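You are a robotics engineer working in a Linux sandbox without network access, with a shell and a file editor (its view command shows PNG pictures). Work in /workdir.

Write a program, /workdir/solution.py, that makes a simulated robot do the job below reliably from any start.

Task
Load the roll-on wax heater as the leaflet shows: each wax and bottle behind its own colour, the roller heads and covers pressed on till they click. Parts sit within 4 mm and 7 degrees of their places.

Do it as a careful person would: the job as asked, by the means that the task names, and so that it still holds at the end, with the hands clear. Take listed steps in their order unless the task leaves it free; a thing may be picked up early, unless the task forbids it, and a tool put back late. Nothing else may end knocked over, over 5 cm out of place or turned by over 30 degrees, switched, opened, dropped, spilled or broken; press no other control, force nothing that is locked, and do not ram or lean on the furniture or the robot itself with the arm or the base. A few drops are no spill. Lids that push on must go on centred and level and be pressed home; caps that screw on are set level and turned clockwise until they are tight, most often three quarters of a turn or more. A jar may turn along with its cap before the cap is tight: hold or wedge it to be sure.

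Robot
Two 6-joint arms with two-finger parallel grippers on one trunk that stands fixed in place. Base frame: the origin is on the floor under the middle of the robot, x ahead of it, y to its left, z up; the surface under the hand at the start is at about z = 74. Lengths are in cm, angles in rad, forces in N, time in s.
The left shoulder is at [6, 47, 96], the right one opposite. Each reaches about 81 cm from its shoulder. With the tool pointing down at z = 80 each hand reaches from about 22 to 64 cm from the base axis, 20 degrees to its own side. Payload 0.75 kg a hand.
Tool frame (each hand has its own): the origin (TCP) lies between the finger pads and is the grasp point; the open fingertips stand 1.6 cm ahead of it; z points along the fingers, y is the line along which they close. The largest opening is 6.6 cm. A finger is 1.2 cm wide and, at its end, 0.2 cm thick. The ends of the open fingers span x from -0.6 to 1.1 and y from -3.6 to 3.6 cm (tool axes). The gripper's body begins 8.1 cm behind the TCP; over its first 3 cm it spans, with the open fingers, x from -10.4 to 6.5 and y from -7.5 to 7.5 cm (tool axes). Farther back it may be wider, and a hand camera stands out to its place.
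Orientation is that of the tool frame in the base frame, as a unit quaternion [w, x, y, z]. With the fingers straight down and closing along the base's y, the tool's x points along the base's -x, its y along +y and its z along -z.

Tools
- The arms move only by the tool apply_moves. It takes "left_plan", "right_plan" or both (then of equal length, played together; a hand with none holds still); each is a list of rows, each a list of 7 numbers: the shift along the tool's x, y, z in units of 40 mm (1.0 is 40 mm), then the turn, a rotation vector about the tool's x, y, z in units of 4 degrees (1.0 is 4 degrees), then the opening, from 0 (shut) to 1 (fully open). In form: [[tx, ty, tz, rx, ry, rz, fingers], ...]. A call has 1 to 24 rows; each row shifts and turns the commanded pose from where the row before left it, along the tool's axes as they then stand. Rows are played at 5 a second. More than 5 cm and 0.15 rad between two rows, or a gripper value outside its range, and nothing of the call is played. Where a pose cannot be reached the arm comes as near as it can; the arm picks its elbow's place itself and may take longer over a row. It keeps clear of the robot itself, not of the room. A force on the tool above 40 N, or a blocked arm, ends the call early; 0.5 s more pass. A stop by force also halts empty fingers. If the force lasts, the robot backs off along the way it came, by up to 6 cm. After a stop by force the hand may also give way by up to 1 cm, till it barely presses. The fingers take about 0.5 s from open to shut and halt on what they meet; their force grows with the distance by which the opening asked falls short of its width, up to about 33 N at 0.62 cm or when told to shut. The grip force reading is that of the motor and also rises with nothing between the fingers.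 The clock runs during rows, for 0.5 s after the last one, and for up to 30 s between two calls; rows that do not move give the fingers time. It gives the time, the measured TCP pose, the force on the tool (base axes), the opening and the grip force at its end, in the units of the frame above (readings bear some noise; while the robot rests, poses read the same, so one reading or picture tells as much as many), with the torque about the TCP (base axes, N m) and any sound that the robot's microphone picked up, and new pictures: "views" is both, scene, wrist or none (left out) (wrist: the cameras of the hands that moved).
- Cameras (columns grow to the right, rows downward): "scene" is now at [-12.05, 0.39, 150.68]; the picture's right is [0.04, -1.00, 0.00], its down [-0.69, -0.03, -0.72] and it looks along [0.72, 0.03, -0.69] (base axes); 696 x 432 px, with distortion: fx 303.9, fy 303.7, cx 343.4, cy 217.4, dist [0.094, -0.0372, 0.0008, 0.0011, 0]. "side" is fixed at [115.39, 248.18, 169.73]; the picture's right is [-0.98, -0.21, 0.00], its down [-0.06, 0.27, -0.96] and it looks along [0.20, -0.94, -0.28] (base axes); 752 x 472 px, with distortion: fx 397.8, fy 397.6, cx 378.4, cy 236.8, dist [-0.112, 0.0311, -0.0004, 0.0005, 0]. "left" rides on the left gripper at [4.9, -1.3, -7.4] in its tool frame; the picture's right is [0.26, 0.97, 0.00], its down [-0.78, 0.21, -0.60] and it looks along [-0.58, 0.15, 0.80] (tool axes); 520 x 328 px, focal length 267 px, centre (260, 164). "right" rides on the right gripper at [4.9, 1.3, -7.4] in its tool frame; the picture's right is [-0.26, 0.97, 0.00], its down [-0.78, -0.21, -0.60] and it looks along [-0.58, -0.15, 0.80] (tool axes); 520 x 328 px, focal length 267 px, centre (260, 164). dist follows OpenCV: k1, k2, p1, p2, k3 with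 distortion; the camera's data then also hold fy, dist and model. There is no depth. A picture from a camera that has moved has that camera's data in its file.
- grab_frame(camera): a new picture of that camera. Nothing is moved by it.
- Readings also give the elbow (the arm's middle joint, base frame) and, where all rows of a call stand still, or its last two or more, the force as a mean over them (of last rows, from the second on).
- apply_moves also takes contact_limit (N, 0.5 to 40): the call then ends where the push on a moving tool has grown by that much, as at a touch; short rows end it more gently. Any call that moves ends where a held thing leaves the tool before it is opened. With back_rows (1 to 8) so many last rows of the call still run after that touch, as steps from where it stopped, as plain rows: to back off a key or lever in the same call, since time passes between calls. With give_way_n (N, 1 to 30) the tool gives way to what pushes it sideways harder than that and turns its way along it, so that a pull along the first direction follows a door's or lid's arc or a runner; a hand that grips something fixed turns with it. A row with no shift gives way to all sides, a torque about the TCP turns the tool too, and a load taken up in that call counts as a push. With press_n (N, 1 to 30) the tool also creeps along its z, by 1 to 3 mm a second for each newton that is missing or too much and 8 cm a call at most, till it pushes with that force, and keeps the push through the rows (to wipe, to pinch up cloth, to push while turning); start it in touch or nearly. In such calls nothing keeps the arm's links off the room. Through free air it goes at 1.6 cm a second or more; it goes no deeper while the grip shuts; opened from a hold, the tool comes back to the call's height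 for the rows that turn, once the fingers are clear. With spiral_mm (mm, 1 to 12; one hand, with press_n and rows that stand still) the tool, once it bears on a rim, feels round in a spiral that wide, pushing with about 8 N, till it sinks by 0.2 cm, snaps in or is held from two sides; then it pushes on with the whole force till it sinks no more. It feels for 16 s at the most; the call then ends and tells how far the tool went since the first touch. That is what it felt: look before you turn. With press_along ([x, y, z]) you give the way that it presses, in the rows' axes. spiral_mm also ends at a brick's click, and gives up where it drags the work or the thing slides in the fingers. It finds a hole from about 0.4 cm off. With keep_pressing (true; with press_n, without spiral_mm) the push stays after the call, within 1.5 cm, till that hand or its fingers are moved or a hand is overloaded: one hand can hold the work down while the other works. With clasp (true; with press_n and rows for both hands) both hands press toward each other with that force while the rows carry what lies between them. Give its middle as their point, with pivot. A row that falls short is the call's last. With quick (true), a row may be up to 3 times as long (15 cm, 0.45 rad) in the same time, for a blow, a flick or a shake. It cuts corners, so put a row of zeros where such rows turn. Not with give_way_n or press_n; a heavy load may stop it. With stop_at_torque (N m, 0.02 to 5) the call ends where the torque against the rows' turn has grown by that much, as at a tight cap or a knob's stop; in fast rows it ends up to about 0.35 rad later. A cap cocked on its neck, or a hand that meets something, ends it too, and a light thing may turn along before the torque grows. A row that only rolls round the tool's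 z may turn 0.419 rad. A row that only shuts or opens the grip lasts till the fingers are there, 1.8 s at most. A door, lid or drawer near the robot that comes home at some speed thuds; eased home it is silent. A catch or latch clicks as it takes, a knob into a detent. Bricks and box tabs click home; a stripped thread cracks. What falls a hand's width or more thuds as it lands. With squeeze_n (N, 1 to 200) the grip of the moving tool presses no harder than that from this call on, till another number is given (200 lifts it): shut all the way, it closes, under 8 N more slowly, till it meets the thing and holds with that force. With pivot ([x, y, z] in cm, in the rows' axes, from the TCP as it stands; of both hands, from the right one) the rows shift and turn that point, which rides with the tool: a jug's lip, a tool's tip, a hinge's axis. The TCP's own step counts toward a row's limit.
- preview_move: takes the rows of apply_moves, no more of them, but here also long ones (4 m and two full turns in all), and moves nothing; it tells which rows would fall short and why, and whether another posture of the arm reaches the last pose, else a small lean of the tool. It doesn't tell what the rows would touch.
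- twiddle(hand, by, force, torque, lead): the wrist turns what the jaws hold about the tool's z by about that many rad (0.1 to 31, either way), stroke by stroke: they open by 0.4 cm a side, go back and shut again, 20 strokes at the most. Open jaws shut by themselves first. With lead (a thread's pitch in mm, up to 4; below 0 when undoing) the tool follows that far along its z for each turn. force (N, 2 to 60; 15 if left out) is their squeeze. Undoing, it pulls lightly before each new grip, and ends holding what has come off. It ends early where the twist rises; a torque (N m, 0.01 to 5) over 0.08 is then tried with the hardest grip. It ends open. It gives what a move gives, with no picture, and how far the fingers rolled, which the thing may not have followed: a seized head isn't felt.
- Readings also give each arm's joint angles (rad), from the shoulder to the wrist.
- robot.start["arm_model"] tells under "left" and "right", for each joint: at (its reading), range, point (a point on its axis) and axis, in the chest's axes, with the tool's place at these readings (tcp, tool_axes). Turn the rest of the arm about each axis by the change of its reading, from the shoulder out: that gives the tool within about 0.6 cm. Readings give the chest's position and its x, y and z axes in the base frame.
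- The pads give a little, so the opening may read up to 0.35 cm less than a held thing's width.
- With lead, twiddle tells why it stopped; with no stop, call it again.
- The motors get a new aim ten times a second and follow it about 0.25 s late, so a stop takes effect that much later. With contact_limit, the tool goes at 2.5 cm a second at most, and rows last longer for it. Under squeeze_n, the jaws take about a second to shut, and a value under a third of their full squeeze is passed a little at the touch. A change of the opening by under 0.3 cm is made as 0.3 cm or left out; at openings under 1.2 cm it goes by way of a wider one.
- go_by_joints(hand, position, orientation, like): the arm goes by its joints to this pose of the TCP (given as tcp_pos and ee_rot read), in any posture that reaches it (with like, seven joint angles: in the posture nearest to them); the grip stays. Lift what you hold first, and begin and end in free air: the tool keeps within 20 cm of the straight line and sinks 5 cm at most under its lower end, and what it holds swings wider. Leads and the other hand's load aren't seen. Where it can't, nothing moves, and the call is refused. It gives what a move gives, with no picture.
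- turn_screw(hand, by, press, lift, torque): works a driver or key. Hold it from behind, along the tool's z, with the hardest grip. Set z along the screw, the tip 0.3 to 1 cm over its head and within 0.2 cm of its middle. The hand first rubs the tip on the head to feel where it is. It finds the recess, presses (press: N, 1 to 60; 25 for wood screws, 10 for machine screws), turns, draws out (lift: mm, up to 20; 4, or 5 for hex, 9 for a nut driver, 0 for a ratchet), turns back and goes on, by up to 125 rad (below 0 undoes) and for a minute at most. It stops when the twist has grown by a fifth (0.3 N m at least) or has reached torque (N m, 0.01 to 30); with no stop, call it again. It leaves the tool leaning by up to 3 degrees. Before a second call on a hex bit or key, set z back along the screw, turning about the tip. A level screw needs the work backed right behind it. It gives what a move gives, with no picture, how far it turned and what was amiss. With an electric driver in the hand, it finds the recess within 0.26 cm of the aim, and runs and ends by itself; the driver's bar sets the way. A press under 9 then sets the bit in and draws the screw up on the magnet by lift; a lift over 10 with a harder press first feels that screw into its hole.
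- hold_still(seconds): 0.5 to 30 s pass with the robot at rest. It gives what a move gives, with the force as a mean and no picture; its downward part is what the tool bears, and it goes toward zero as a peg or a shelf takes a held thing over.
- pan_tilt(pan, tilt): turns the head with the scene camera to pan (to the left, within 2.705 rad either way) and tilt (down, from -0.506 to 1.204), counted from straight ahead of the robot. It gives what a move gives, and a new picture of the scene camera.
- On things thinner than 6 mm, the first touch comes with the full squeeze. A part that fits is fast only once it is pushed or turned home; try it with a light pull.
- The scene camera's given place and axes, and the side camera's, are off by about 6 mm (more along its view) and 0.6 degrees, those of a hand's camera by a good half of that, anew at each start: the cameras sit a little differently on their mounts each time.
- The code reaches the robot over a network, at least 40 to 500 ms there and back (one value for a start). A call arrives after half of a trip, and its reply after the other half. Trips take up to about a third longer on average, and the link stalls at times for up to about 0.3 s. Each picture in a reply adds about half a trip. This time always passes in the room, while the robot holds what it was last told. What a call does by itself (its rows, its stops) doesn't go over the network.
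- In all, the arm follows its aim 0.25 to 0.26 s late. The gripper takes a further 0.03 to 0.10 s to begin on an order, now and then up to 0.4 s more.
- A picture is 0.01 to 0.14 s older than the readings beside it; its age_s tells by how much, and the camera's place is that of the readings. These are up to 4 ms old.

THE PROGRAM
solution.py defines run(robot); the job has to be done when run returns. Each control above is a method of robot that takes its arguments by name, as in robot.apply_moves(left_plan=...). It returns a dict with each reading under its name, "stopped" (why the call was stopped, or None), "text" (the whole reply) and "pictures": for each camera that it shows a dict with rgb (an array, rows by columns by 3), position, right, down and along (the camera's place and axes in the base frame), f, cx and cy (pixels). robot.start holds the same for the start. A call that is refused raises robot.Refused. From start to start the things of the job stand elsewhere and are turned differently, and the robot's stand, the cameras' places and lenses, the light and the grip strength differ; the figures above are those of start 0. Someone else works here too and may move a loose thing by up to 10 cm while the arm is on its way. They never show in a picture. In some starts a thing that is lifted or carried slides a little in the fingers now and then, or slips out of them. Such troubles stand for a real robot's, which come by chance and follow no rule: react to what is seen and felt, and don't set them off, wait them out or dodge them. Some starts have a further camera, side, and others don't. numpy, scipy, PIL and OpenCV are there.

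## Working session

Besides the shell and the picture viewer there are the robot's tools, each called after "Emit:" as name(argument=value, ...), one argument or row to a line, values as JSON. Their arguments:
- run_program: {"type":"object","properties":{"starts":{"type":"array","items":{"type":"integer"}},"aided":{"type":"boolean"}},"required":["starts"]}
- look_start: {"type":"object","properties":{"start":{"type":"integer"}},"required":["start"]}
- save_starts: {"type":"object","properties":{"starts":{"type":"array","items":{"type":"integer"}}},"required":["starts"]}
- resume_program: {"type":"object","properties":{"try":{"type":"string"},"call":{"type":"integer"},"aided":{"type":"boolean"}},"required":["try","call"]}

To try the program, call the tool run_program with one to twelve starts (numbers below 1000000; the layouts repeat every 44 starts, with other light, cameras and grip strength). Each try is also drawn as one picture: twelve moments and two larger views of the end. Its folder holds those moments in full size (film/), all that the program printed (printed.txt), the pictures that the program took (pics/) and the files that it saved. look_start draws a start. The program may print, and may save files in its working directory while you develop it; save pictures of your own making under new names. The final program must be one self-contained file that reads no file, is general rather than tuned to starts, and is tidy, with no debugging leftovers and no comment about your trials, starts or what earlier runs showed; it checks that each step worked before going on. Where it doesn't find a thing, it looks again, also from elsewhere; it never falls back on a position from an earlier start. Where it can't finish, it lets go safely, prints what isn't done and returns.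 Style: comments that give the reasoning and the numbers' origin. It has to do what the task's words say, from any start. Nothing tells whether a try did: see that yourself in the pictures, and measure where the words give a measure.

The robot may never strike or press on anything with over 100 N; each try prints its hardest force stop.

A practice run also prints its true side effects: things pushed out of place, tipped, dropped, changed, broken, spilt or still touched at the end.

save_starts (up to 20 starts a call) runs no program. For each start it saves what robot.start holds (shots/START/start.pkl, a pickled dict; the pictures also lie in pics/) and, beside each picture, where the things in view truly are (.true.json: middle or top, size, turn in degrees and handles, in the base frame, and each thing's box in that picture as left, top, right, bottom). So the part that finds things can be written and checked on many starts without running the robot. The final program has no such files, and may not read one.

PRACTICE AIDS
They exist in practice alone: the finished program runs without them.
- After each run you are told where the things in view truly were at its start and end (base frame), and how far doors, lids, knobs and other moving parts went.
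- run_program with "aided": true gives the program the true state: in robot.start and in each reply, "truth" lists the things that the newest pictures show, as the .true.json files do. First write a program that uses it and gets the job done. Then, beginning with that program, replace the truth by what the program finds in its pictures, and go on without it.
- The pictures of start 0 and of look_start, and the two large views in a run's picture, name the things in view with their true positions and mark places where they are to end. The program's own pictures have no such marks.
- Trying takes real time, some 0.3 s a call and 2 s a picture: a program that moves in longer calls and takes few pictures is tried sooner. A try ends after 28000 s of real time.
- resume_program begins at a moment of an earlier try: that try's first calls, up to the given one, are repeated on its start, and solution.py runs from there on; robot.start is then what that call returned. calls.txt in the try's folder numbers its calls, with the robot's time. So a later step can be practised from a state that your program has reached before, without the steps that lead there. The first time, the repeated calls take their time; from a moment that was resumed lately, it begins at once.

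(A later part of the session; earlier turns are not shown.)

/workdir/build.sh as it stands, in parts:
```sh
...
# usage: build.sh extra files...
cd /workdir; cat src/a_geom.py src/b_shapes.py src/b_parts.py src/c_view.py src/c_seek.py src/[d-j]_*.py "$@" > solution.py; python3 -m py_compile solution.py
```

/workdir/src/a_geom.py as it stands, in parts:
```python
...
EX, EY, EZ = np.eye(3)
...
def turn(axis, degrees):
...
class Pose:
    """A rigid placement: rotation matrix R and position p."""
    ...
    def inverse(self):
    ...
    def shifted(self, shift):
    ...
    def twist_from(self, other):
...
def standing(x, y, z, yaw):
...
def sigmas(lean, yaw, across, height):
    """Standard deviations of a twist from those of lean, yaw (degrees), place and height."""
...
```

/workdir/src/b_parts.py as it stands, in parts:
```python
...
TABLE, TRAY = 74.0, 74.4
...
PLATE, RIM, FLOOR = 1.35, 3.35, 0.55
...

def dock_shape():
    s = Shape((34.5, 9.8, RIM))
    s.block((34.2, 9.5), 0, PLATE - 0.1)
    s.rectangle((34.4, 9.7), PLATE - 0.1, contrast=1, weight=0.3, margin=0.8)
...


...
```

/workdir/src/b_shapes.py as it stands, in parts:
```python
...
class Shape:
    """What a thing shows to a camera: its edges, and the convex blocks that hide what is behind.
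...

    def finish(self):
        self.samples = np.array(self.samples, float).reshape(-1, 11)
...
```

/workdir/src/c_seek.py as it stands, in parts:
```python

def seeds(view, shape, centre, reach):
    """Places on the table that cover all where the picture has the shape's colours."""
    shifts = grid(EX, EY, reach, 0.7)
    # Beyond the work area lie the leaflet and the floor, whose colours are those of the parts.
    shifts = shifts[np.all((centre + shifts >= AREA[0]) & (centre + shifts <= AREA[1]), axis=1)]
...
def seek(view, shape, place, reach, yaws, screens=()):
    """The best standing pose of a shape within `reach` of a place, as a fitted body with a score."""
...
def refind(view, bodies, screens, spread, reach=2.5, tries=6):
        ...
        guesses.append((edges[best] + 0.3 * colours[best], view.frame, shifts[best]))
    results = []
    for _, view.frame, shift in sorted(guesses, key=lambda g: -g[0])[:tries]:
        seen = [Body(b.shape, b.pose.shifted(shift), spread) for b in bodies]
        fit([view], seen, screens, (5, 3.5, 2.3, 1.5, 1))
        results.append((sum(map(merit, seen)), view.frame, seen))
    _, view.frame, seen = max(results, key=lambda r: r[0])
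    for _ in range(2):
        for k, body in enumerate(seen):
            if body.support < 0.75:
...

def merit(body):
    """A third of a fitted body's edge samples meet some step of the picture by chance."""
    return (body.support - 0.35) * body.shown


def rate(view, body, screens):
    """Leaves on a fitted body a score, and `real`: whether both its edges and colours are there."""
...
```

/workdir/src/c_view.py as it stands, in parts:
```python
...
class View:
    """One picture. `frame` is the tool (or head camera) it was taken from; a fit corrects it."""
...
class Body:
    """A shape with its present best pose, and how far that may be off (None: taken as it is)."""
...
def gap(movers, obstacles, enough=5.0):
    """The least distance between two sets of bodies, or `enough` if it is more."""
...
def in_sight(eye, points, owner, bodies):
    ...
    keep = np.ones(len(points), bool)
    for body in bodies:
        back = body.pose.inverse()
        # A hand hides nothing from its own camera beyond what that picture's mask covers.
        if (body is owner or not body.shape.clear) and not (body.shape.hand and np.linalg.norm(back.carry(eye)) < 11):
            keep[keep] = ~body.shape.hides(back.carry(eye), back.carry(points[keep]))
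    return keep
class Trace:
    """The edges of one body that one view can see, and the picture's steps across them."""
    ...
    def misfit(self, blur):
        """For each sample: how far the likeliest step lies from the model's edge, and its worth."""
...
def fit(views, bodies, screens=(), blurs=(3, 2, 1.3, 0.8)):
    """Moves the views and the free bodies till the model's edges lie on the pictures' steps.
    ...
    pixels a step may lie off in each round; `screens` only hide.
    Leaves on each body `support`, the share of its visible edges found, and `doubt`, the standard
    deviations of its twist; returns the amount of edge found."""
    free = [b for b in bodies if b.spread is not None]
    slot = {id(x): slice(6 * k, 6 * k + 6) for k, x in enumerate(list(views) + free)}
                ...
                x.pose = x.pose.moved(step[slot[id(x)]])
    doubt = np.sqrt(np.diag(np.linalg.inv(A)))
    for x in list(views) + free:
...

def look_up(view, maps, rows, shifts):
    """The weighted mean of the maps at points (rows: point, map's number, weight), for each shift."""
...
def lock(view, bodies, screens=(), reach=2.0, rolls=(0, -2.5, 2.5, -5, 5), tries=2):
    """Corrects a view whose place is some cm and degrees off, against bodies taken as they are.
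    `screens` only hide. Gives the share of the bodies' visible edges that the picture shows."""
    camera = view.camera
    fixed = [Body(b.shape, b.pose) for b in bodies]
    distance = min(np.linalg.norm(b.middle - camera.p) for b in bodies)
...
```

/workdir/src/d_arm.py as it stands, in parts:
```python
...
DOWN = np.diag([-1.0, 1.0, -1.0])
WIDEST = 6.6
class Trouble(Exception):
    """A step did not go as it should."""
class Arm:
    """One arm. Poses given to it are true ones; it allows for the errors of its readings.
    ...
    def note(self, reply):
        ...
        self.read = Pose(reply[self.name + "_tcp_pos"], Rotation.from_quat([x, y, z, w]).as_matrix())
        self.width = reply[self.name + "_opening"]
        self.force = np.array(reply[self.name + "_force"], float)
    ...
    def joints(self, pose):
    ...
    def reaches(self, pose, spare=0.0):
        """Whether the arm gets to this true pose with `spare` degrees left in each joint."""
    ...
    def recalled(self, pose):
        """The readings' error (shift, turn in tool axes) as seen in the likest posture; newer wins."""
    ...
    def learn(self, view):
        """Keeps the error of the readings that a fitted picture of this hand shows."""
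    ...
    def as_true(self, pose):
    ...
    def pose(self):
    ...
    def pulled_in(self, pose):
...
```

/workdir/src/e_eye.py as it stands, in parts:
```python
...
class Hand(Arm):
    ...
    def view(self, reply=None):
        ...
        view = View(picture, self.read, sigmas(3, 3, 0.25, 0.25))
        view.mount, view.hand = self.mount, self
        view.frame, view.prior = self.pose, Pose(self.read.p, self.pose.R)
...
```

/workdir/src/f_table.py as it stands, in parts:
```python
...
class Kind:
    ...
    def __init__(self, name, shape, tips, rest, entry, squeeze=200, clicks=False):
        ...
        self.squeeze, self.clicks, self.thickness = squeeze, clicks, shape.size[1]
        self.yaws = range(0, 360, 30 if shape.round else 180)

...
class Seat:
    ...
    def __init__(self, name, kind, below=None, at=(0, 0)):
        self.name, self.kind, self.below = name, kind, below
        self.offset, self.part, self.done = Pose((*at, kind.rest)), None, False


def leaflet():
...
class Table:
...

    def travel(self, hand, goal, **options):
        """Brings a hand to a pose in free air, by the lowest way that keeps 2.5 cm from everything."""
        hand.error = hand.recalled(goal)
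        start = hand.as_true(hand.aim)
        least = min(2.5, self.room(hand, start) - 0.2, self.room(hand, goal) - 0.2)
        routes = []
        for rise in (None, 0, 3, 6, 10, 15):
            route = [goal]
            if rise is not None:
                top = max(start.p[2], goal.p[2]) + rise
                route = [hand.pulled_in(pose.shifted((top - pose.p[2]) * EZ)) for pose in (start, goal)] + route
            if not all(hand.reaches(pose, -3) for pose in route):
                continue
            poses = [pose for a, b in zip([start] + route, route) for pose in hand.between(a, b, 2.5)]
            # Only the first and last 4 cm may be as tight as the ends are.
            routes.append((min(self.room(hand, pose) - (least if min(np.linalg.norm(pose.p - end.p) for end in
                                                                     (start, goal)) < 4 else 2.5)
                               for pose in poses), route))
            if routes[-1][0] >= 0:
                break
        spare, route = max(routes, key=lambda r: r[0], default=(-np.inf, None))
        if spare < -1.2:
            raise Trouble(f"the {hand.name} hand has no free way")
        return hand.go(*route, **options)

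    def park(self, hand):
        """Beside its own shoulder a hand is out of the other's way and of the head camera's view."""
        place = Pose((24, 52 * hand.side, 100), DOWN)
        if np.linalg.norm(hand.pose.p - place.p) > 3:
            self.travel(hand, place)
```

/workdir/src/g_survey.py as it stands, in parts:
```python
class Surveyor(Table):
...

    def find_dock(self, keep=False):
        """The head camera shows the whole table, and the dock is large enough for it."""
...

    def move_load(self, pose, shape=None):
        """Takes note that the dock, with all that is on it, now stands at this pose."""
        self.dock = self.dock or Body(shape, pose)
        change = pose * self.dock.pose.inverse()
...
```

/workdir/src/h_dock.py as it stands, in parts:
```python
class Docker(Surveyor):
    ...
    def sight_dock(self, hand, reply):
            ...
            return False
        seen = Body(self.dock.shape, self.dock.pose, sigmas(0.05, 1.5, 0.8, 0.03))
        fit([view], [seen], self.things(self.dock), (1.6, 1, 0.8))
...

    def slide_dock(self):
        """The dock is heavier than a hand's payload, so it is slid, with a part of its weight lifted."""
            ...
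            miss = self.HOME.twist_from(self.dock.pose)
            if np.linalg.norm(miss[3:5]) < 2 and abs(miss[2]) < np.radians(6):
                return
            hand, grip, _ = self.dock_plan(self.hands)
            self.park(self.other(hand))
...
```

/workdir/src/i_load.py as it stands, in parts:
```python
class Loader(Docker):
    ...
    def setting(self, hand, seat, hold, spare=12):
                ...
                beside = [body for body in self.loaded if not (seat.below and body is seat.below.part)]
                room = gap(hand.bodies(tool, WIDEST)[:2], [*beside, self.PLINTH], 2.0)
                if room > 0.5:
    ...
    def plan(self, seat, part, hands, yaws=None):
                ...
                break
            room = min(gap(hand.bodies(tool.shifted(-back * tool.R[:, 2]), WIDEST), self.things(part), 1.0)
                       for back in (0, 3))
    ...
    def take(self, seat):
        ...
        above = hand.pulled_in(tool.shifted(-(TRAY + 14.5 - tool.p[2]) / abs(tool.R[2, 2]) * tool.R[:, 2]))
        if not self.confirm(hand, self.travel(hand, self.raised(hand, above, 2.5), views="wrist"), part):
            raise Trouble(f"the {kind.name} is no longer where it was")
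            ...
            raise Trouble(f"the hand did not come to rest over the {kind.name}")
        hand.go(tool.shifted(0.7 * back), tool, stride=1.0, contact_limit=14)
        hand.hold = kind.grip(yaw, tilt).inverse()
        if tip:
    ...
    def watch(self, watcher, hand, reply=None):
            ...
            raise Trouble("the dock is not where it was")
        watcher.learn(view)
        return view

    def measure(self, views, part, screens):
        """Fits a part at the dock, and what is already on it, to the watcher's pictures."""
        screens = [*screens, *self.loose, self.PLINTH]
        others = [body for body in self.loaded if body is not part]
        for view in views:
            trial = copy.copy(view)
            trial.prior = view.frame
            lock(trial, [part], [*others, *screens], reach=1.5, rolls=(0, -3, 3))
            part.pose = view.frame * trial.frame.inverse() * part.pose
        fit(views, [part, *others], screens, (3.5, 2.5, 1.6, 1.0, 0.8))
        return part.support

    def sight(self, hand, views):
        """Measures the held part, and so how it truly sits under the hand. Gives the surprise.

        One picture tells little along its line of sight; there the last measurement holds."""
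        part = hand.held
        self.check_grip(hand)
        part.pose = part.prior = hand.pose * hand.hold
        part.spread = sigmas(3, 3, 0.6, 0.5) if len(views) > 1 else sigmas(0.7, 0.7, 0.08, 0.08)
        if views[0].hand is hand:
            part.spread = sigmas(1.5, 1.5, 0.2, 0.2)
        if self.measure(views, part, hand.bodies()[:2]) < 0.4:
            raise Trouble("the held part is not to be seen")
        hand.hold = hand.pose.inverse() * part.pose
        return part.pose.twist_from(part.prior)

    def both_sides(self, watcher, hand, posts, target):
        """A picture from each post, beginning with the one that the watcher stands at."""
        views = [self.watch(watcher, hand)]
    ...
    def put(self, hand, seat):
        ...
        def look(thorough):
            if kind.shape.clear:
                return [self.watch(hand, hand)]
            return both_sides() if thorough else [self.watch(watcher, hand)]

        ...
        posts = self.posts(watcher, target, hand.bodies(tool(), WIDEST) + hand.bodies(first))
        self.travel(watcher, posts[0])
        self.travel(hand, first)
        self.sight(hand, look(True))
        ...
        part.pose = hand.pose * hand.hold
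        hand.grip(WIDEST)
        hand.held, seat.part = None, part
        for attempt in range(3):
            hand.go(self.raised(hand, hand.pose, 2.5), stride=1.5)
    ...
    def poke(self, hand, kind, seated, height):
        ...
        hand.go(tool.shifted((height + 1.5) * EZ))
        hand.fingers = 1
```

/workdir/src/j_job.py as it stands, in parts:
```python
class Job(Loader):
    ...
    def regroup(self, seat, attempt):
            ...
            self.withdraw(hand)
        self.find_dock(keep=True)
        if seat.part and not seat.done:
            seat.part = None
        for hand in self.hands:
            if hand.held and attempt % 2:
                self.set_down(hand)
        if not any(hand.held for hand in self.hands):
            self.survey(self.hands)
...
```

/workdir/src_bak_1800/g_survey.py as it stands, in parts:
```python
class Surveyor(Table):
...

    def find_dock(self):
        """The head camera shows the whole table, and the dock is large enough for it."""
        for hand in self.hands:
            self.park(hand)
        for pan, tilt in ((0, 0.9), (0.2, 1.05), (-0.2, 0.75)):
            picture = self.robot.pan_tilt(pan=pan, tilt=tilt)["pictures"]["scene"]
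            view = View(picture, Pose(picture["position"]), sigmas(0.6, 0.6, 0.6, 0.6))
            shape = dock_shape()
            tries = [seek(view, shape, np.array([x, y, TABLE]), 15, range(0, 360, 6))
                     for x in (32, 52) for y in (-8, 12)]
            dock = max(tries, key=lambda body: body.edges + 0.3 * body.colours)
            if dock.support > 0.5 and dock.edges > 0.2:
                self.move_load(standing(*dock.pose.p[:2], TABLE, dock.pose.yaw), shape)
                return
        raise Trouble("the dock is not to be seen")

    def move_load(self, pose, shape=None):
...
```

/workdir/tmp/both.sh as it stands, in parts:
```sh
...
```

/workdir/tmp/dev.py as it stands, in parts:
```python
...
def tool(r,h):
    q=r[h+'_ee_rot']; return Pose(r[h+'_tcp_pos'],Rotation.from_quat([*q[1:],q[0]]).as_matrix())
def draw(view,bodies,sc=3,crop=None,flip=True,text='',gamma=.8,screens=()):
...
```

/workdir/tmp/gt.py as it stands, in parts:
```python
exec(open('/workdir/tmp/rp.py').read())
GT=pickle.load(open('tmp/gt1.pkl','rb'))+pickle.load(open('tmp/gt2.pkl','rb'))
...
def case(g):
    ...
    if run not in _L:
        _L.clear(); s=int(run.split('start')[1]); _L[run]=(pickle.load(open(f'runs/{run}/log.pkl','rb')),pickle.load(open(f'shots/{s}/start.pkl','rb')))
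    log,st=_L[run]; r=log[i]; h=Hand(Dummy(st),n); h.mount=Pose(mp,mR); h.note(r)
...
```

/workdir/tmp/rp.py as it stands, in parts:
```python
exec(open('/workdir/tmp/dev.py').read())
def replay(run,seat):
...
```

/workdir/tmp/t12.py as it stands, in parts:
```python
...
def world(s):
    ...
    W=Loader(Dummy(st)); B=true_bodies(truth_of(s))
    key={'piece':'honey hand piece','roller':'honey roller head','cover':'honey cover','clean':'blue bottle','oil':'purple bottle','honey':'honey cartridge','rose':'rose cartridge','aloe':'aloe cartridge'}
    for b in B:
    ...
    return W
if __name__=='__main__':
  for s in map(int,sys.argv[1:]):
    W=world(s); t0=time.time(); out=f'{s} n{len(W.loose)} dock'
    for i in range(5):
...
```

View /workdir/runs/017_start5/m0319.jpg

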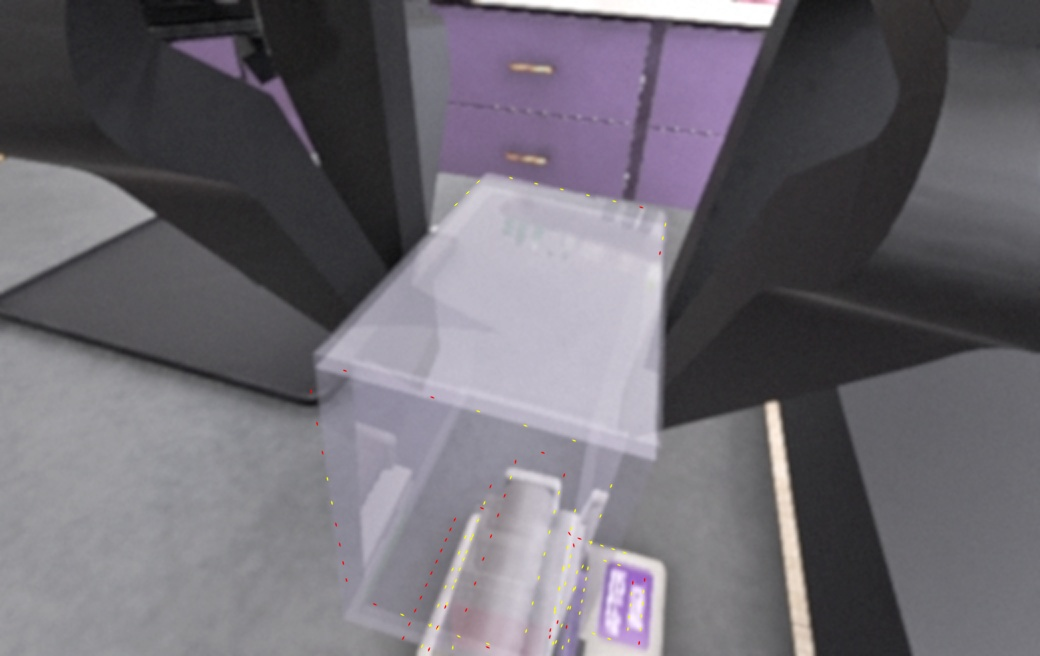

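```bash
cd /workdir && cat > tmp/t38.py <<'E'
import sys
src=open('/workdir/tmp/rp.py').read().replace("exec(open('/workdir/tmp/dev.py').read())","exec(open('/workdir/tmp/dev.py').read().replace('else \"src\"','else \"'+sys.argv[1]+'\"').replace(\"'j_job',\",''))")
exec(src)
oldt=Table.travel
def t(W,hand,goal,**o):
    try: return oldt(W,hand,goal,**o)
    except Trouble:
        start=hand.as_true(hand.aim); print(hand.name,'start',f2(start.p),f2(np.degrees(hand.joints(start))),'goal',f2(goal.p),f2(np.degrees(hand.joints(goal))),W.room(hand,start),W.room(hand,goal),'other',f2(W.other(hand).pose.p))
        for rise in (None,0,3,6,10,15):
            route=[goal]
            if rise is not None:
                top=max(start.p[2],goal.p[2])+rise; route=[hand.pulled_in(p.shifted((top-p.p[2])*EZ)) for p in (start,goal)]+route
            poses=[p for a,b in zip([start]+route,route) for p in hand.between(a,b,2.5)]
            r=[W.room(hand,p) for p in poses]; k=np.argmin(r); print(rise,[hand.reaches(p,-3) for p in route],'%.1f'%r[k],k,len(r),f2(poses[k].p),'%.1f'%W.room(hand,poses[k],()))
        raise
Table.travel=t
for run,seat in zip(sys.argv[2::2],sys.argv[3::2]):
    W,log=replay(run,seat); x=seat_of(W,seat)
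    try: W.put(W.take(x),x)
    except Exception as e: print(repr(e))
E
python3 tmp/t38.py src_bak_1800 017_start1 aloe_hand_piece 017_start2 aloe_cartridge
```

```text
left start [28.73 -0.18 87.73] [-64.61 46.85 61.15 0.95 67.61 24.20] goal [62.90 33.22 88.90] [-10.29 65.02 25.62 -9.80 87.31 78.62] 2.546492385222785 4.200634298568941 other [16.26 -12.70 93.62]
None [False] 2.0 1 20 [32.15 3.16 87.83] 2.0
0 [True, True, False] 3.1 3 21 [33.97 5.12 88.88] 3.1
3 [True, True, False] 4.2 22 23 [62.90 33.22 88.90] 4.2
6 [True, True, False] 4.2 24 25 [62.90 33.22 88.90] 4.2
10 [True, True, False] 4.2 28 29 [62.90 33.22 88.90] 4.2
15 [True, True, False] 4.2 31 32 [62.90 33.22 88.90] 4.2
Trouble('the left hand has no free way')
left start [37.93 1.41 89.00] [-43.49 62.86 35.84 -33.79 89.49 103.87] goal [28.30 6.49 100.86] [-52.76 18.99 83.41 -23.16 59.55 54.91] 3.2652648537858715 3.1111979030367025 other [27.88 -8.19 96.17]
None [True] 0.0 2 8 [34.30 3.44 92.91] 5.0
0 [True, True, True] 1.2 2 14 [36.84 2.44 96.12] 5.0
3 [True, True, True] 1.0 2 17 [36.68 2.59 95.37] 5.0
6 [True, True, True] 0.9 2 19 [36.43 2.83 95.70] 5.0
10 [True, True, True] 0.9 2 23 [36.19 3.06 95.56] 5.0
15 [True, True, True] 0.8 2 27 [35.84 3.39 95.72] 5.0
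Trouble('the left hand has no free way')
```

```bash
cd /workdir && python3 - <<'E'
def sub(f,a,b,n=1):
    s=open(f).read(); assert s.count(a)>=1,(f,a); open(f,'w').write(s.replace(a,b) if n==0 else s.replace(a,b,n))
def cut(f,a,b,new):
    s=open(f).read(); i=s.index(a); j=s.index(b,i) if b else len(s); open(f,'w').write(s[:i]+new+s[j:])
cut('src/f_table.py','    def travel(','    def park(','''    def travel(self, hand, goal, **options):
        """Brings a hand to a pose in free air, by the least detour that keeps 2.5 cm from everything.

        A detour goes up, or to the hand's own side, which is away from the other hand."""
        hand.error = hand.recalled(goal)
        start, goal = hand.as_true(hand.aim), hand.pulled_in(goal)
        least = min(2.5, self.room(hand, start) - 0.2, self.room(hand, goal) - 0.2)
        routes = []
        for rise, aside in [(None, 0), *sorted(itertools.product((0, 3, 6, 10, 15), (0, 4, 9)), key=sum)]:
            route = [goal]
            if rise is not None:
                top = max(start.p[2], goal.p[2]) + rise
                route[:0] = [hand.pulled_in(pose.shifted((0, aside * hand.side, top - pose.p[2]))) for pose in (start, goal)]
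            if not all(hand.reaches(pose, -3) for pose in route):
                continue
            spare = 0
            for pose in (pose for a, b in zip([start] + route, route) for pose in hand.between(a, b, 2.5)):
                # Only the first and last 4 cm may be as tight as the ends are.
                at_end = min(np.linalg.norm(pose.p - end.p) for end in (start, goal)) < 4
                spare = min(spare, self.room(hand, pose) - (least if at_end else 2.5))
                if spare < -1.2:
                    break
            routes.append((spare, route))
            if spare == 0:
                break
        spare, route = max(routes, key=lambda r: r[0], default=(-np.inf, None))
        if spare < -1.2:
            raise Trouble(f"the {hand.name} hand has no free way")
        return hand.go(*route, **options)

''')
cut('src/c_view.py','    results = []\n    for _, view.frame in sorted(guesses','\n\n\ndef seeds' if False else None,'''    results = []
    for _, view.frame in [(0, start), *sorted(guesses, key=lambda g: -g[0])[:tries]]:
        fit([view], fixed, screens, (3.5, 2.5, 1.6, 1.0))
        found = sum(b.support * b.shown for b in fixed)
        results.append((sum(map(merit, fixed)), found / max(sum(b.shown for b in fixed), 5), view.frame))
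    _, support, view.frame = max(results, key=lambda r: r[0])
    return support
''')
sub('src/c_view.py','''    camera = view.camera
    fixed = [Body''','''    start, camera = view.frame, view.camera
    fixed = [Body''')
cut('src/c_seek.py','def merit(','def rate(','')
sub('src/c_view.py','def look_up(','''def merit(body):
    """A third of a fitted body's edge samples meet some step of the picture by chance."""
    return (body.support - 0.35) * body.shown


def look_up(''')
sub('src/c_view.py','''    deviations of its twist; returns the amount of edge found."""''','''    deviations of its twist."""''')
cut('src/c_view.py','    doubt = np.sqrt(np.diag(np.linalg.inv(A)))','\n\ndef merit','''    for body in bodies:
        mine = [t for t in traces if t.body is body]
        body.shown = sum(t.weight.sum() for t in mine)
        body.support = sum((t.misfit(0.7)[2] * t.weight).sum() for t in mine) / max(body.shown, 1e-9)
''')
cut('src/c_view.py','    Leaves on each body `support`','    free = [b','''    Leaves on each body `shown`, the amount of its visible edges, and `support`, the share found."""
''')
# take
sub('src/i_load.py','''        hand.go(tool.shifted(0.7 * back), tool, stride=1.0, contact_limit=14)
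''','''        # The fingers thicken outward, so they open by no more than 9 mm a side between neighbours.
        hand.fingers = (kind.thickness + 1.8) / WIDEST
        hand.go(tool.shifted(0.7 * back), tool, stride=1.0, contact_limit=14)
''')
sub('src/i_load.py','gap(hand.bodies(tool.shifted(-back * tool.R[:, 2]), WIDEST), self.things(part), 1.0)','gap(hand.bodies(tool.shifted(-back * tool.R[:, 2]), kind.opening), self.things(part), 1.0)')
sub('src/i_load.py','hand.fingers = (kind.thickness + 1.8) / WIDEST','hand.fingers = kind.opening / WIDEST')
sub('src/i_load.py','''        # The fingers thicken outward, so they open by no more than 9 mm a side between neighbours.
''','')
sub('src/i_load.py','gap(hand.bodies(tool, WIDEST)[:2]','gap(hand.bodies(tool, seat.kind.opening)[:2]')
sub('src/i_load.py','''        hand.grip(WIDEST)
        hand.held, seat.part = None, part
''','''        hand.grip(kind.opening)
        hand.held, seat.part = None, part
''')
sub('src/i_load.py','''        if not self.confirm(hand, self.travel(hand, self.raised(hand, above, 2.5), views="wrist"), part):''','''        hand.fingers = 1
        if not self.confirm(hand, self.travel(hand, self.raised(hand, above, 2.5), views="wrist"), part):''')
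sub('src/f_table.py','''        self.yaws = range''','''        # The fingers thicken outward, so among neighbours they open by no more than 9 mm a side.
        self.opening = self.thickness + 1.8
        self.yaws = range''')
sub('src/i_load.py','''        self.travel(watcher, posts[0])
        self.travel(hand, first)''','''        watcher.fingers = 1
        self.travel(watcher, posts[0])
        self.travel(hand, first)''')
cut('src/i_load.py','    def measure(','    def sight(','''    def measure(self, views, part, screens):
        """Fits a part at the dock, and what is already on it, to pictures that show it."""
        screens = [*screens, *self.loose, self.PLINTH]
        others = [body for body in self.loaded if body is not part]
        guesses = [part.pose]
        for view in views:
            trial = copy.copy(view)
            trial.prior = view.frame
            lock(trial, [Body(part.shape, guesses[-1])], [*others, *screens], reach=1.5, rolls=(0, -3, 3))
            guesses.append(view.frame * trial.frame.inverse() * guesses[-1])
        if part.shape.clear:
            # Its edges are faint beside those that show through it.
            guesses += [part.pose.shifted(0.35 * s * e) for s in (-1, 1) for e in (EX, EY, EZ)]
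        results = []
        for part.pose in guesses:
            trials = [copy.copy(view) for view in views]
            for trial in trials:
                if trial.watching:
                    trial.prior, trial.spread = trial.frame, sigmas(0.05, 0.05, 0.02, 0.02)
            fit(trials, [part], [*others, *screens], (3.5, 2.5, 1.6, 1.0))
            surprise = part.pose.twist_from(part.prior) / part.spread
            results.append((merit(part) - 0.15 * surprise @ surprise, part.pose, [t.frame for t in trials]))
        _, part.pose, frames = max(results, key=lambda r: r[0])
        for view, view.frame in zip(views, frames):
            pass
        fit(views, [part, *others], screens, (2, 1.3, 1.0, 0.8))
        return part.support

''')
sub('src/i_load.py','''        for view, view.frame in zip(views, frames):
            pass
''','''        for view, frame in zip(views, frames):
            view.frame = frame
''')
sub('src/i_load.py','''        watcher.learn(view)
        return view
''','''        watcher.learn(view)
        view.watching = True
        return view
''')
sub('src/e_eye.py','view.mount, view.hand = self.mount, self','view.mount, view.watching = self.mount, False')
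cut('src/i_load.py','        if views[0].hand is hand:','        hand.hold = hand.pose.inverse()','''        own = []
        if part.shape.clear:
            # The hand's own camera sees the dock through it, and its edges from near by.
            own = [hand.view()]
            if Trace(own[0], self.dock, self.loaded).weight.sum() > 40:
                lock(own[0], self.loaded, [*self.loose, self.PLINTH], reach=1.5)
                part.pose = own[0].frame * hand.hold
        if self.measure(views + own, part, hand.bodies()[:2]) < 0.4:
            raise Trouble("the held part is not to be seen")
        for view in own:
            hand.learn(view)
''')
sub('src/i_load.py','''            if kind.shape.clear:
                return [self.watch(hand, hand)]
            return both_sides() if thorough else''','''            return both_sides() if thorough or kind.shape.clear else''')
# dock
sub('src/h_dock.py','''            if np.linalg.norm(miss[3:5]) < 2 and abs(miss[2]) < np.radians(6):
                return
''','''            if np.linalg.norm(miss[3:5]) < 2 and abs(miss[2]) < np.radians(6):
                return self.locate_dock()
''')
sub('src/h_dock.py','''    def slide_dock(self):''','''    def locate_dock(self):
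        """The head camera places the dock to a centimetre; a hand above it does so to 3 mm."""
        for hand in self.hands:
            self.park(self.other(hand))
            above = self.dock.pose * Pose((-11 * hand.side, 0, RIM + 4), turn(EZ, 90 - 90 * hand.side) @ DOWN)
            if self.sight_dock(hand, self.travel(hand, self.raised(hand, above, 3), views="wrist")):
                return
        raise Trouble("the hands do not see the dock")

    def slide_dock(self):''')
sub('src/h_dock.py','sigmas(0.05, 1.5, 0.8, 0.03))','sigmas(0.05, 1.0, 1.2, 0.03))')
cut('src/g_survey.py','    def find_dock(','    def move_load','''    def find_dock(self):
        """The head camera shows the whole table, and the dock is large enough for it."""
        for hand in self.hands:
            self.park(hand)
        shape = dock_shape([(seat.kind.shape, seat.foot) for seat in self.seats if seat.part])
        for pan, tilt in ((0, 0.9), (0.2, 1.05), (-0.2, 0.75)):
            picture = self.robot.pan_tilt(pan=pan, tilt=tilt)["pictures"]["scene"]
            view = View(picture, Pose(picture["position"]), sigmas(0.6, 0.6, 0.6, 0.6))
            tries = [seek(view, shape, np.array([x, y, TABLE]), 15, range(0, 360, 6))
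                     for x in (32, 52) for y in (-8, 12)]
            dock = max(tries, key=lambda body: body.edges + 0.3 * body.colours)
            if dock.support > 0.5 and dock.edges > 0.2:
                return self.move_load(standing(*dock.pose.p[:2], TABLE, dock.pose.yaw))
        raise Trouble("the dock is not to be seen")

''')
sub('src/g_survey.py','def move_load(self, pose, shape=None):','def move_load(self, pose):')
sub('src/g_survey.py','self.dock or Body(shape, pose)','self.dock or Body(dock_shape(), pose)')
sub('src/b_parts.py','''def dock_shape():
    s = Shape((34.5, 9.8, RIM))
''','''def dock_shape(load=()):
    """The dock, as one with the shapes that stand on it at the given places."""
    s = Shape((34.5, 9.8, RIM))
    for shape, foot in load:
        if not shape.clear:
            s.include(shape, foot)
''')
sub('src/b_shapes.py','''    def finish(self):''','''    def include(self, other, at):
        self.samples += list(other.samples + np.r_[at, np.zeros(8)])
        self.blocks += list(other.blocks + (at[0], at[1], 0, 0, at[2], at[2], 0))
        self.spots += list(other.spots + (*at, 0))
        self.rods += [(a + at, b + at, radius) for a, b, radius in other.rods]

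    def finish(self):''')
sub('src/f_table.py','''        self.offset, self.part, self.done = Pose((*at, kind.rest)), None, False
''','''        self.offset, self.part, self.done = Pose((*at, kind.rest)), None, False
        self.foot = self.offset.p + (below.foot if below else 0)
''')
sub('src/j_job.py','''        self.find_dock(keep=True)
        if seat.part and not seat.done:
            seat.part = None
''','''        if seat.part and not seat.done:
            seat.part = None
        self.find_dock()
        if not any(hand.held for hand in self.hands) or np.linalg.norm(self.dock.pose.p - self.HOME.p) > 3:
            self.locate_dock()
''')
E
grep -n "doubt" src/*.py | cut -c1-120; cat src/j_job.py | sed -n 28,50p
```

```text
src/i_load.py:235:        hover, doubtful, hand.clicked = kind.entry + 0.5, False, False
src/i_load.py:238:            surprise = self.sight(hand, look(doubtful))
src/i_load.py:239:            doubtful = np.linalg.norm(surprise[3:]) > 0.25 or np.linalg.norm(surprise[:3]) > np.radian
src/i_load.py:240:            if doubtful:
src/i_load.py:257:            doubtful = True

    def regroup(self, seat, attempt):
        """Finds out anew where everything is."""
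        for hand in self.hands:
            self.withdraw(hand)
        if seat.part and not seat.done:
            seat.part = None
        self.find_dock()
        if not any(hand.held for hand in self.hands) or np.linalg.norm(self.dock.pose.p - self.HOME.p) > 3:
            self.locate_dock()
        for hand in self.hands:
            if hand.held and attempt % 2:
                self.set_down(hand)
        if not any(hand.held for hand in self.hands):
            self.survey(self.hands)

    def fill(self, seat):
        for attempt in range(4):
            try:
                if attempt:
                    self.regroup(seat, attempt - 1)
                self.put(next((hand for hand in self.hands if hand.held), None) or self.take(seat), seat)
                return
```

```bash
cd /workdir && python3 - <<'E'
def sub(f,a,b,n=1):
    s=open(f).read(); assert s.count(a)>=1,(f,a); open(f,'w').write(s.replace(a,b) if n==0 else s.replace(a,b,n))
sub('src/h_dock.py','''        for hand in self.hands:
            self.park(self.other(hand))
            above = self.dock.pose * Pose((-11''','''        for hand in (hand for hand in self.hands if not hand.held):
            self.park(self.other(hand))
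            hand.fingers = 1
            above = self.dock.pose * Pose((-11''')
sub('src/j_job.py','''        if not any(hand.held for hand in self.hands) or np.linalg.norm(self.dock.pose.p - self.HOME.p) > 3:
            self.locate_dock()
''','''        self.locate_dock()
''')
E
cat > tmp/dry.py <<'E'
exec(open('/workdir/tmp/rp.py').read())
Arm.LAG=Arm.LAG*0; Arm.STIFFNESS=Arm.STIFFNESS*1e6
class Sim:
    def __init__(s,st): s.start=st; s.P={n:tool(st,n) for n in ('left','right')}; s.w={'left':6.6,'right':6.6}; s.n=0; s.rows=0
    def reply(s):
        r=dict(stopped=None,text='',heard='snap',pictures={})
        for n,p in s.P.items():
            q=Rotation.from_matrix(p.R).as_quat(); r.update({n+'_tcp_pos':p.p,n+'_ee_rot':[q[3],*q[:3]],n+'_opening':s.w[n],n+'_force':[0,0,0]})
        return r
    def apply_moves(s,**k):
        s.n+=1
        for n in s.P:
            for row in k.get(n+'_plan',[]):
                s.rows+=1; s.P[n]=s.P[n]*Pose(4*np.array(row[:3]),Rotation.from_rotvec(np.radians(4*np.array(row[3:6]))).as_matrix()); s.w[n]=row[6]*6.6 or s.thick
        return s.reply()
def world(s,seed):
    rng=np.random.default_rng(seed); st=pickle.load(open(f'shots/{s}/start.pkl','rb'))
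    Hand.calibrate=lambda h,p:setattr(h,'mount',Pose((4.9,-1.3*h.side,-7.4)))
    W=Job(Sim(st)); B=true_bodies(truth_of(s)); K={h.name:(rng.normal(size=3)*1.6,rng.normal(size=(3,6))*1.2,rng.uniform(0,6,6)) for h in W.hands}
    def see(h):
        a,b,c=K[h.name]; q=h.joints(h.read); h.error=(rng.normal(size=3)*.1,Rotation.from_rotvec(np.radians(a+b@np.sin(q+c)+rng.normal(size=3)*.5)).as_matrix()); h.errors.append((q,h.error))
    key={'piece':'honey hand piece','roller':'honey roller head','cover':'honey cover','clean':'blue bottle','oil':'purple bottle','honey':'honey cartridge','rose':'rose cartridge','aloe':'aloe cartridge'}
    for b in B:
        if 'dock' in b.name: W.dock=b; continue
        b.shape=seat_of(W,[v for k,v in key.items() if k in b.name][0]).kind.shape
        if not any(np.linalg.norm(b.pose.p-x.pose.p)<1 for x in W.loose): W.loose.append(b)
    W.confirm=lambda h,r,p:(see(h),True)[1]
    W.sight_dock=lambda h,r:(see(h),True)[1]
    W.watch=lambda w,h,r=None:see(w)
    def sight(h,views):
        h.hold=(h.hold*Pose(rng.normal(size=3)*.08,Rotation.from_rotvec(np.radians(rng.normal(size=3)*(2 if not h.trimmed else .2))).as_matrix())); h.held.pose=h.pose*h.hold; return np.zeros(6)
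    W.sight=sight
    def measure(v,p,s): return 1
    W.measure=measure
    W.find_dock=lambda:[W.park(h) for h in W.hands]
    W.home=standing(*(W.HOME.p+rng.uniform(-1,1,3)*(1,1,0)),-90+rng.normal()*2)
    return W
if __name__=='__main__':
  for s in range(int(sys.argv[1]),int(sys.argv[2]) if len(sys.argv)>2 else 40,2):
    W=world(s,s+int(sys.argv[3]) if len(sys.argv)>3 else s); t0=time.time(); out=f'{s} n{len(W.loose)}'
    try:
        W.find_dock(); W.robot.thick=4.9; W.slide_dock()
    except Trouble as e: out+=f' DOCK {e}'
    W.move_load(W.home)
    for seat in W.seats:
        W.robot.thick=seat.kind.thickness-.1
        try:
            h=W.take(seat); tilt=np.degrees(np.arcsin(h.hold.R[0,2])); W.put(h,seat); out+=f' {h.name[0]}{tilt:.0f}'
        except Trouble as e:
            import traceback
            if any(b.shape is seat.kind.shape for b in W.loose) or any(h.held for h in W.hands) or seat.part: out+=f' [{seat.name}: {e} @{[f.name for f in traceback.extract_tb(e.__traceback__)][1:]}]'
            c=sorted((b for b in W.loose if b.shape is seat.kind.shape),key=lambda b:b.pose.p[0])
            if c and not seat.part and not any(h.held for h in W.hands): W.loose.remove(c[0])
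            seat.part=Body(seat.kind.shape,W.place_of(seat))
            for h in W.hands: h.held=None; h.read=h.aim=h.command=W.robot.P[h.name]=Pose((24,52*h.side,100),DOWN)
    print(out,'| calls',W.robot.n,'rows',W.robot.rows,'%.0fs'%(time.time()-t0),flush=True)
E
time timeout 560 tmp/both.sh tmp/dry.py 24
```

```text
0 n14 l0 l0 l-18 r0 r18 r0 r0 r0 r10 l-18 l0 l0 l-10 r10 | calls 333 rows 2713 37s
2 n14 l0 l0 l-10 r0 r25 r0 r0 r0 r-18 l-18 l0 l0 l-10 r10 | calls 353 rows 2909 41s
4 n14 l0 l0 l-10 r0 r18 r0 r0 r0 r-18 l-18 l0 l0 l-10 r10 | calls 347 rows 2839 40s
6 n14 l0 l0 l-10 r0 r-18 r0 r0 r0 r-10 l-18 l0 l0 l-10 r10 | calls 335 rows 2807 37s
8 n14 l0 l0 l-10 r0 r18 r0 r0 r0 r10 l-18 l0 l0 l-10 r10 | calls 345 rows 2790 36s
10 n14 l0 l0 l10 r0 r25 r0 r0 r0 r-18 l10 l0 l0 l10 r-10 | calls 349 rows 2885 37s
12 n14 l0 l0 l-10 r0 r-18 r0 r0 r0 r-10 l-18 l0 l0 l10 r10 | calls 340 rows 2826 37s
14 n14 l0 l0 l-10 r0 r-18 r0 r0 r0 r-18 l-10 l0 l0 l10 r10 | calls 334 rows 2727 35s
16 n14 l0 l0 l-10 r0 r25 r0 r0 r0 r18 l-18 l0 l0 l10 r10 | calls 333 rows 2765 36s
18 n14 l0 l0 l10 r0 r-18 r0 r0 r0 r-10 l-18 l0 l0 l10 r-10 | calls 346 rows 2867 40s
20 n14 l0 l0 l-10 r0 r25 r0 r0 r0 r-18 l-10 l0 l0 l10 r-10 | calls 328 rows 2666 37s
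22 n14 l0 l0 l-18 r0 r-25 r0 r0 r0 r-18 l10 l0 l0 l-10 r-10 | calls 340 rows 2816 39s
1 n14 l0 l0 l-10 r0 r-18 r0 r0 r0 r18 l-10 l0 l0 l10 r-10 | calls 336 rows 2765 41s
3 n14 l0 l0 l10 r0 r25 r0 r0 r0 r18 l10 l0 l0 l10 r-10 | calls 346 rows 2850 41s
5 n14 l0 l0 l-10 r0 r18 r0 r0 r0 r-18 l10 l0 l0 l-10 r10 | calls 347 rows 2831 37s
7 n14 l0 l0 l-10 r0 r-18 r0 r0 r0 r-18 l-18 l0 l0 l-10 r10 | calls 334 rows 2715 37s
9 n14 l0 l0 l18 r0 r-18 r0 r0 r0 r-10 l-18 l0 l0 l10 r10 | calls 335 rows 2785 36s
11 n14 l0 l0 l-18 r0 r25 r0 r0 r0 r-18 l-18 l0 l0 l10 r10 | calls 346 rows 2902 39s
13 n14 l0 l0 l-18 r0 r18 r0 r0 r0 r-18 l-18 l0 l0 l-10 r10 | calls 347 rows 2810 38s
15 n14 l0 l0 l10 r0 r25 r0 r0 r0 r-18 l-18 l0 l0 l-10 r10 | calls 348 rows 2916 42s
17 n14 l0 l0 l-10 r0 r-25 r0 r0 r0 r25 l-18 l0 l0 l10 r-10 | calls 350 rows 2890 38s
19 n14 l0 l0 l-18 r0 r18 r10 r0 r0 r10 l-18 l0 l0 l-10 r-10 | calls 334 rows 2737 39s
21 n14 l0 l0 l18 r0 r18 r0 r0 r0 r18 l-18 l0 l0 l10 r10 | calls 347 rows 2876 40s
23 n14 l0 l0 l-10 r0 r-18 r0 r0 r0 r-10 l-18 l0 l0 l-10 r10 | calls 331 rows 2681 36s
real	7m45.681s
user	14m53.915s
sys	0m3.465s
```

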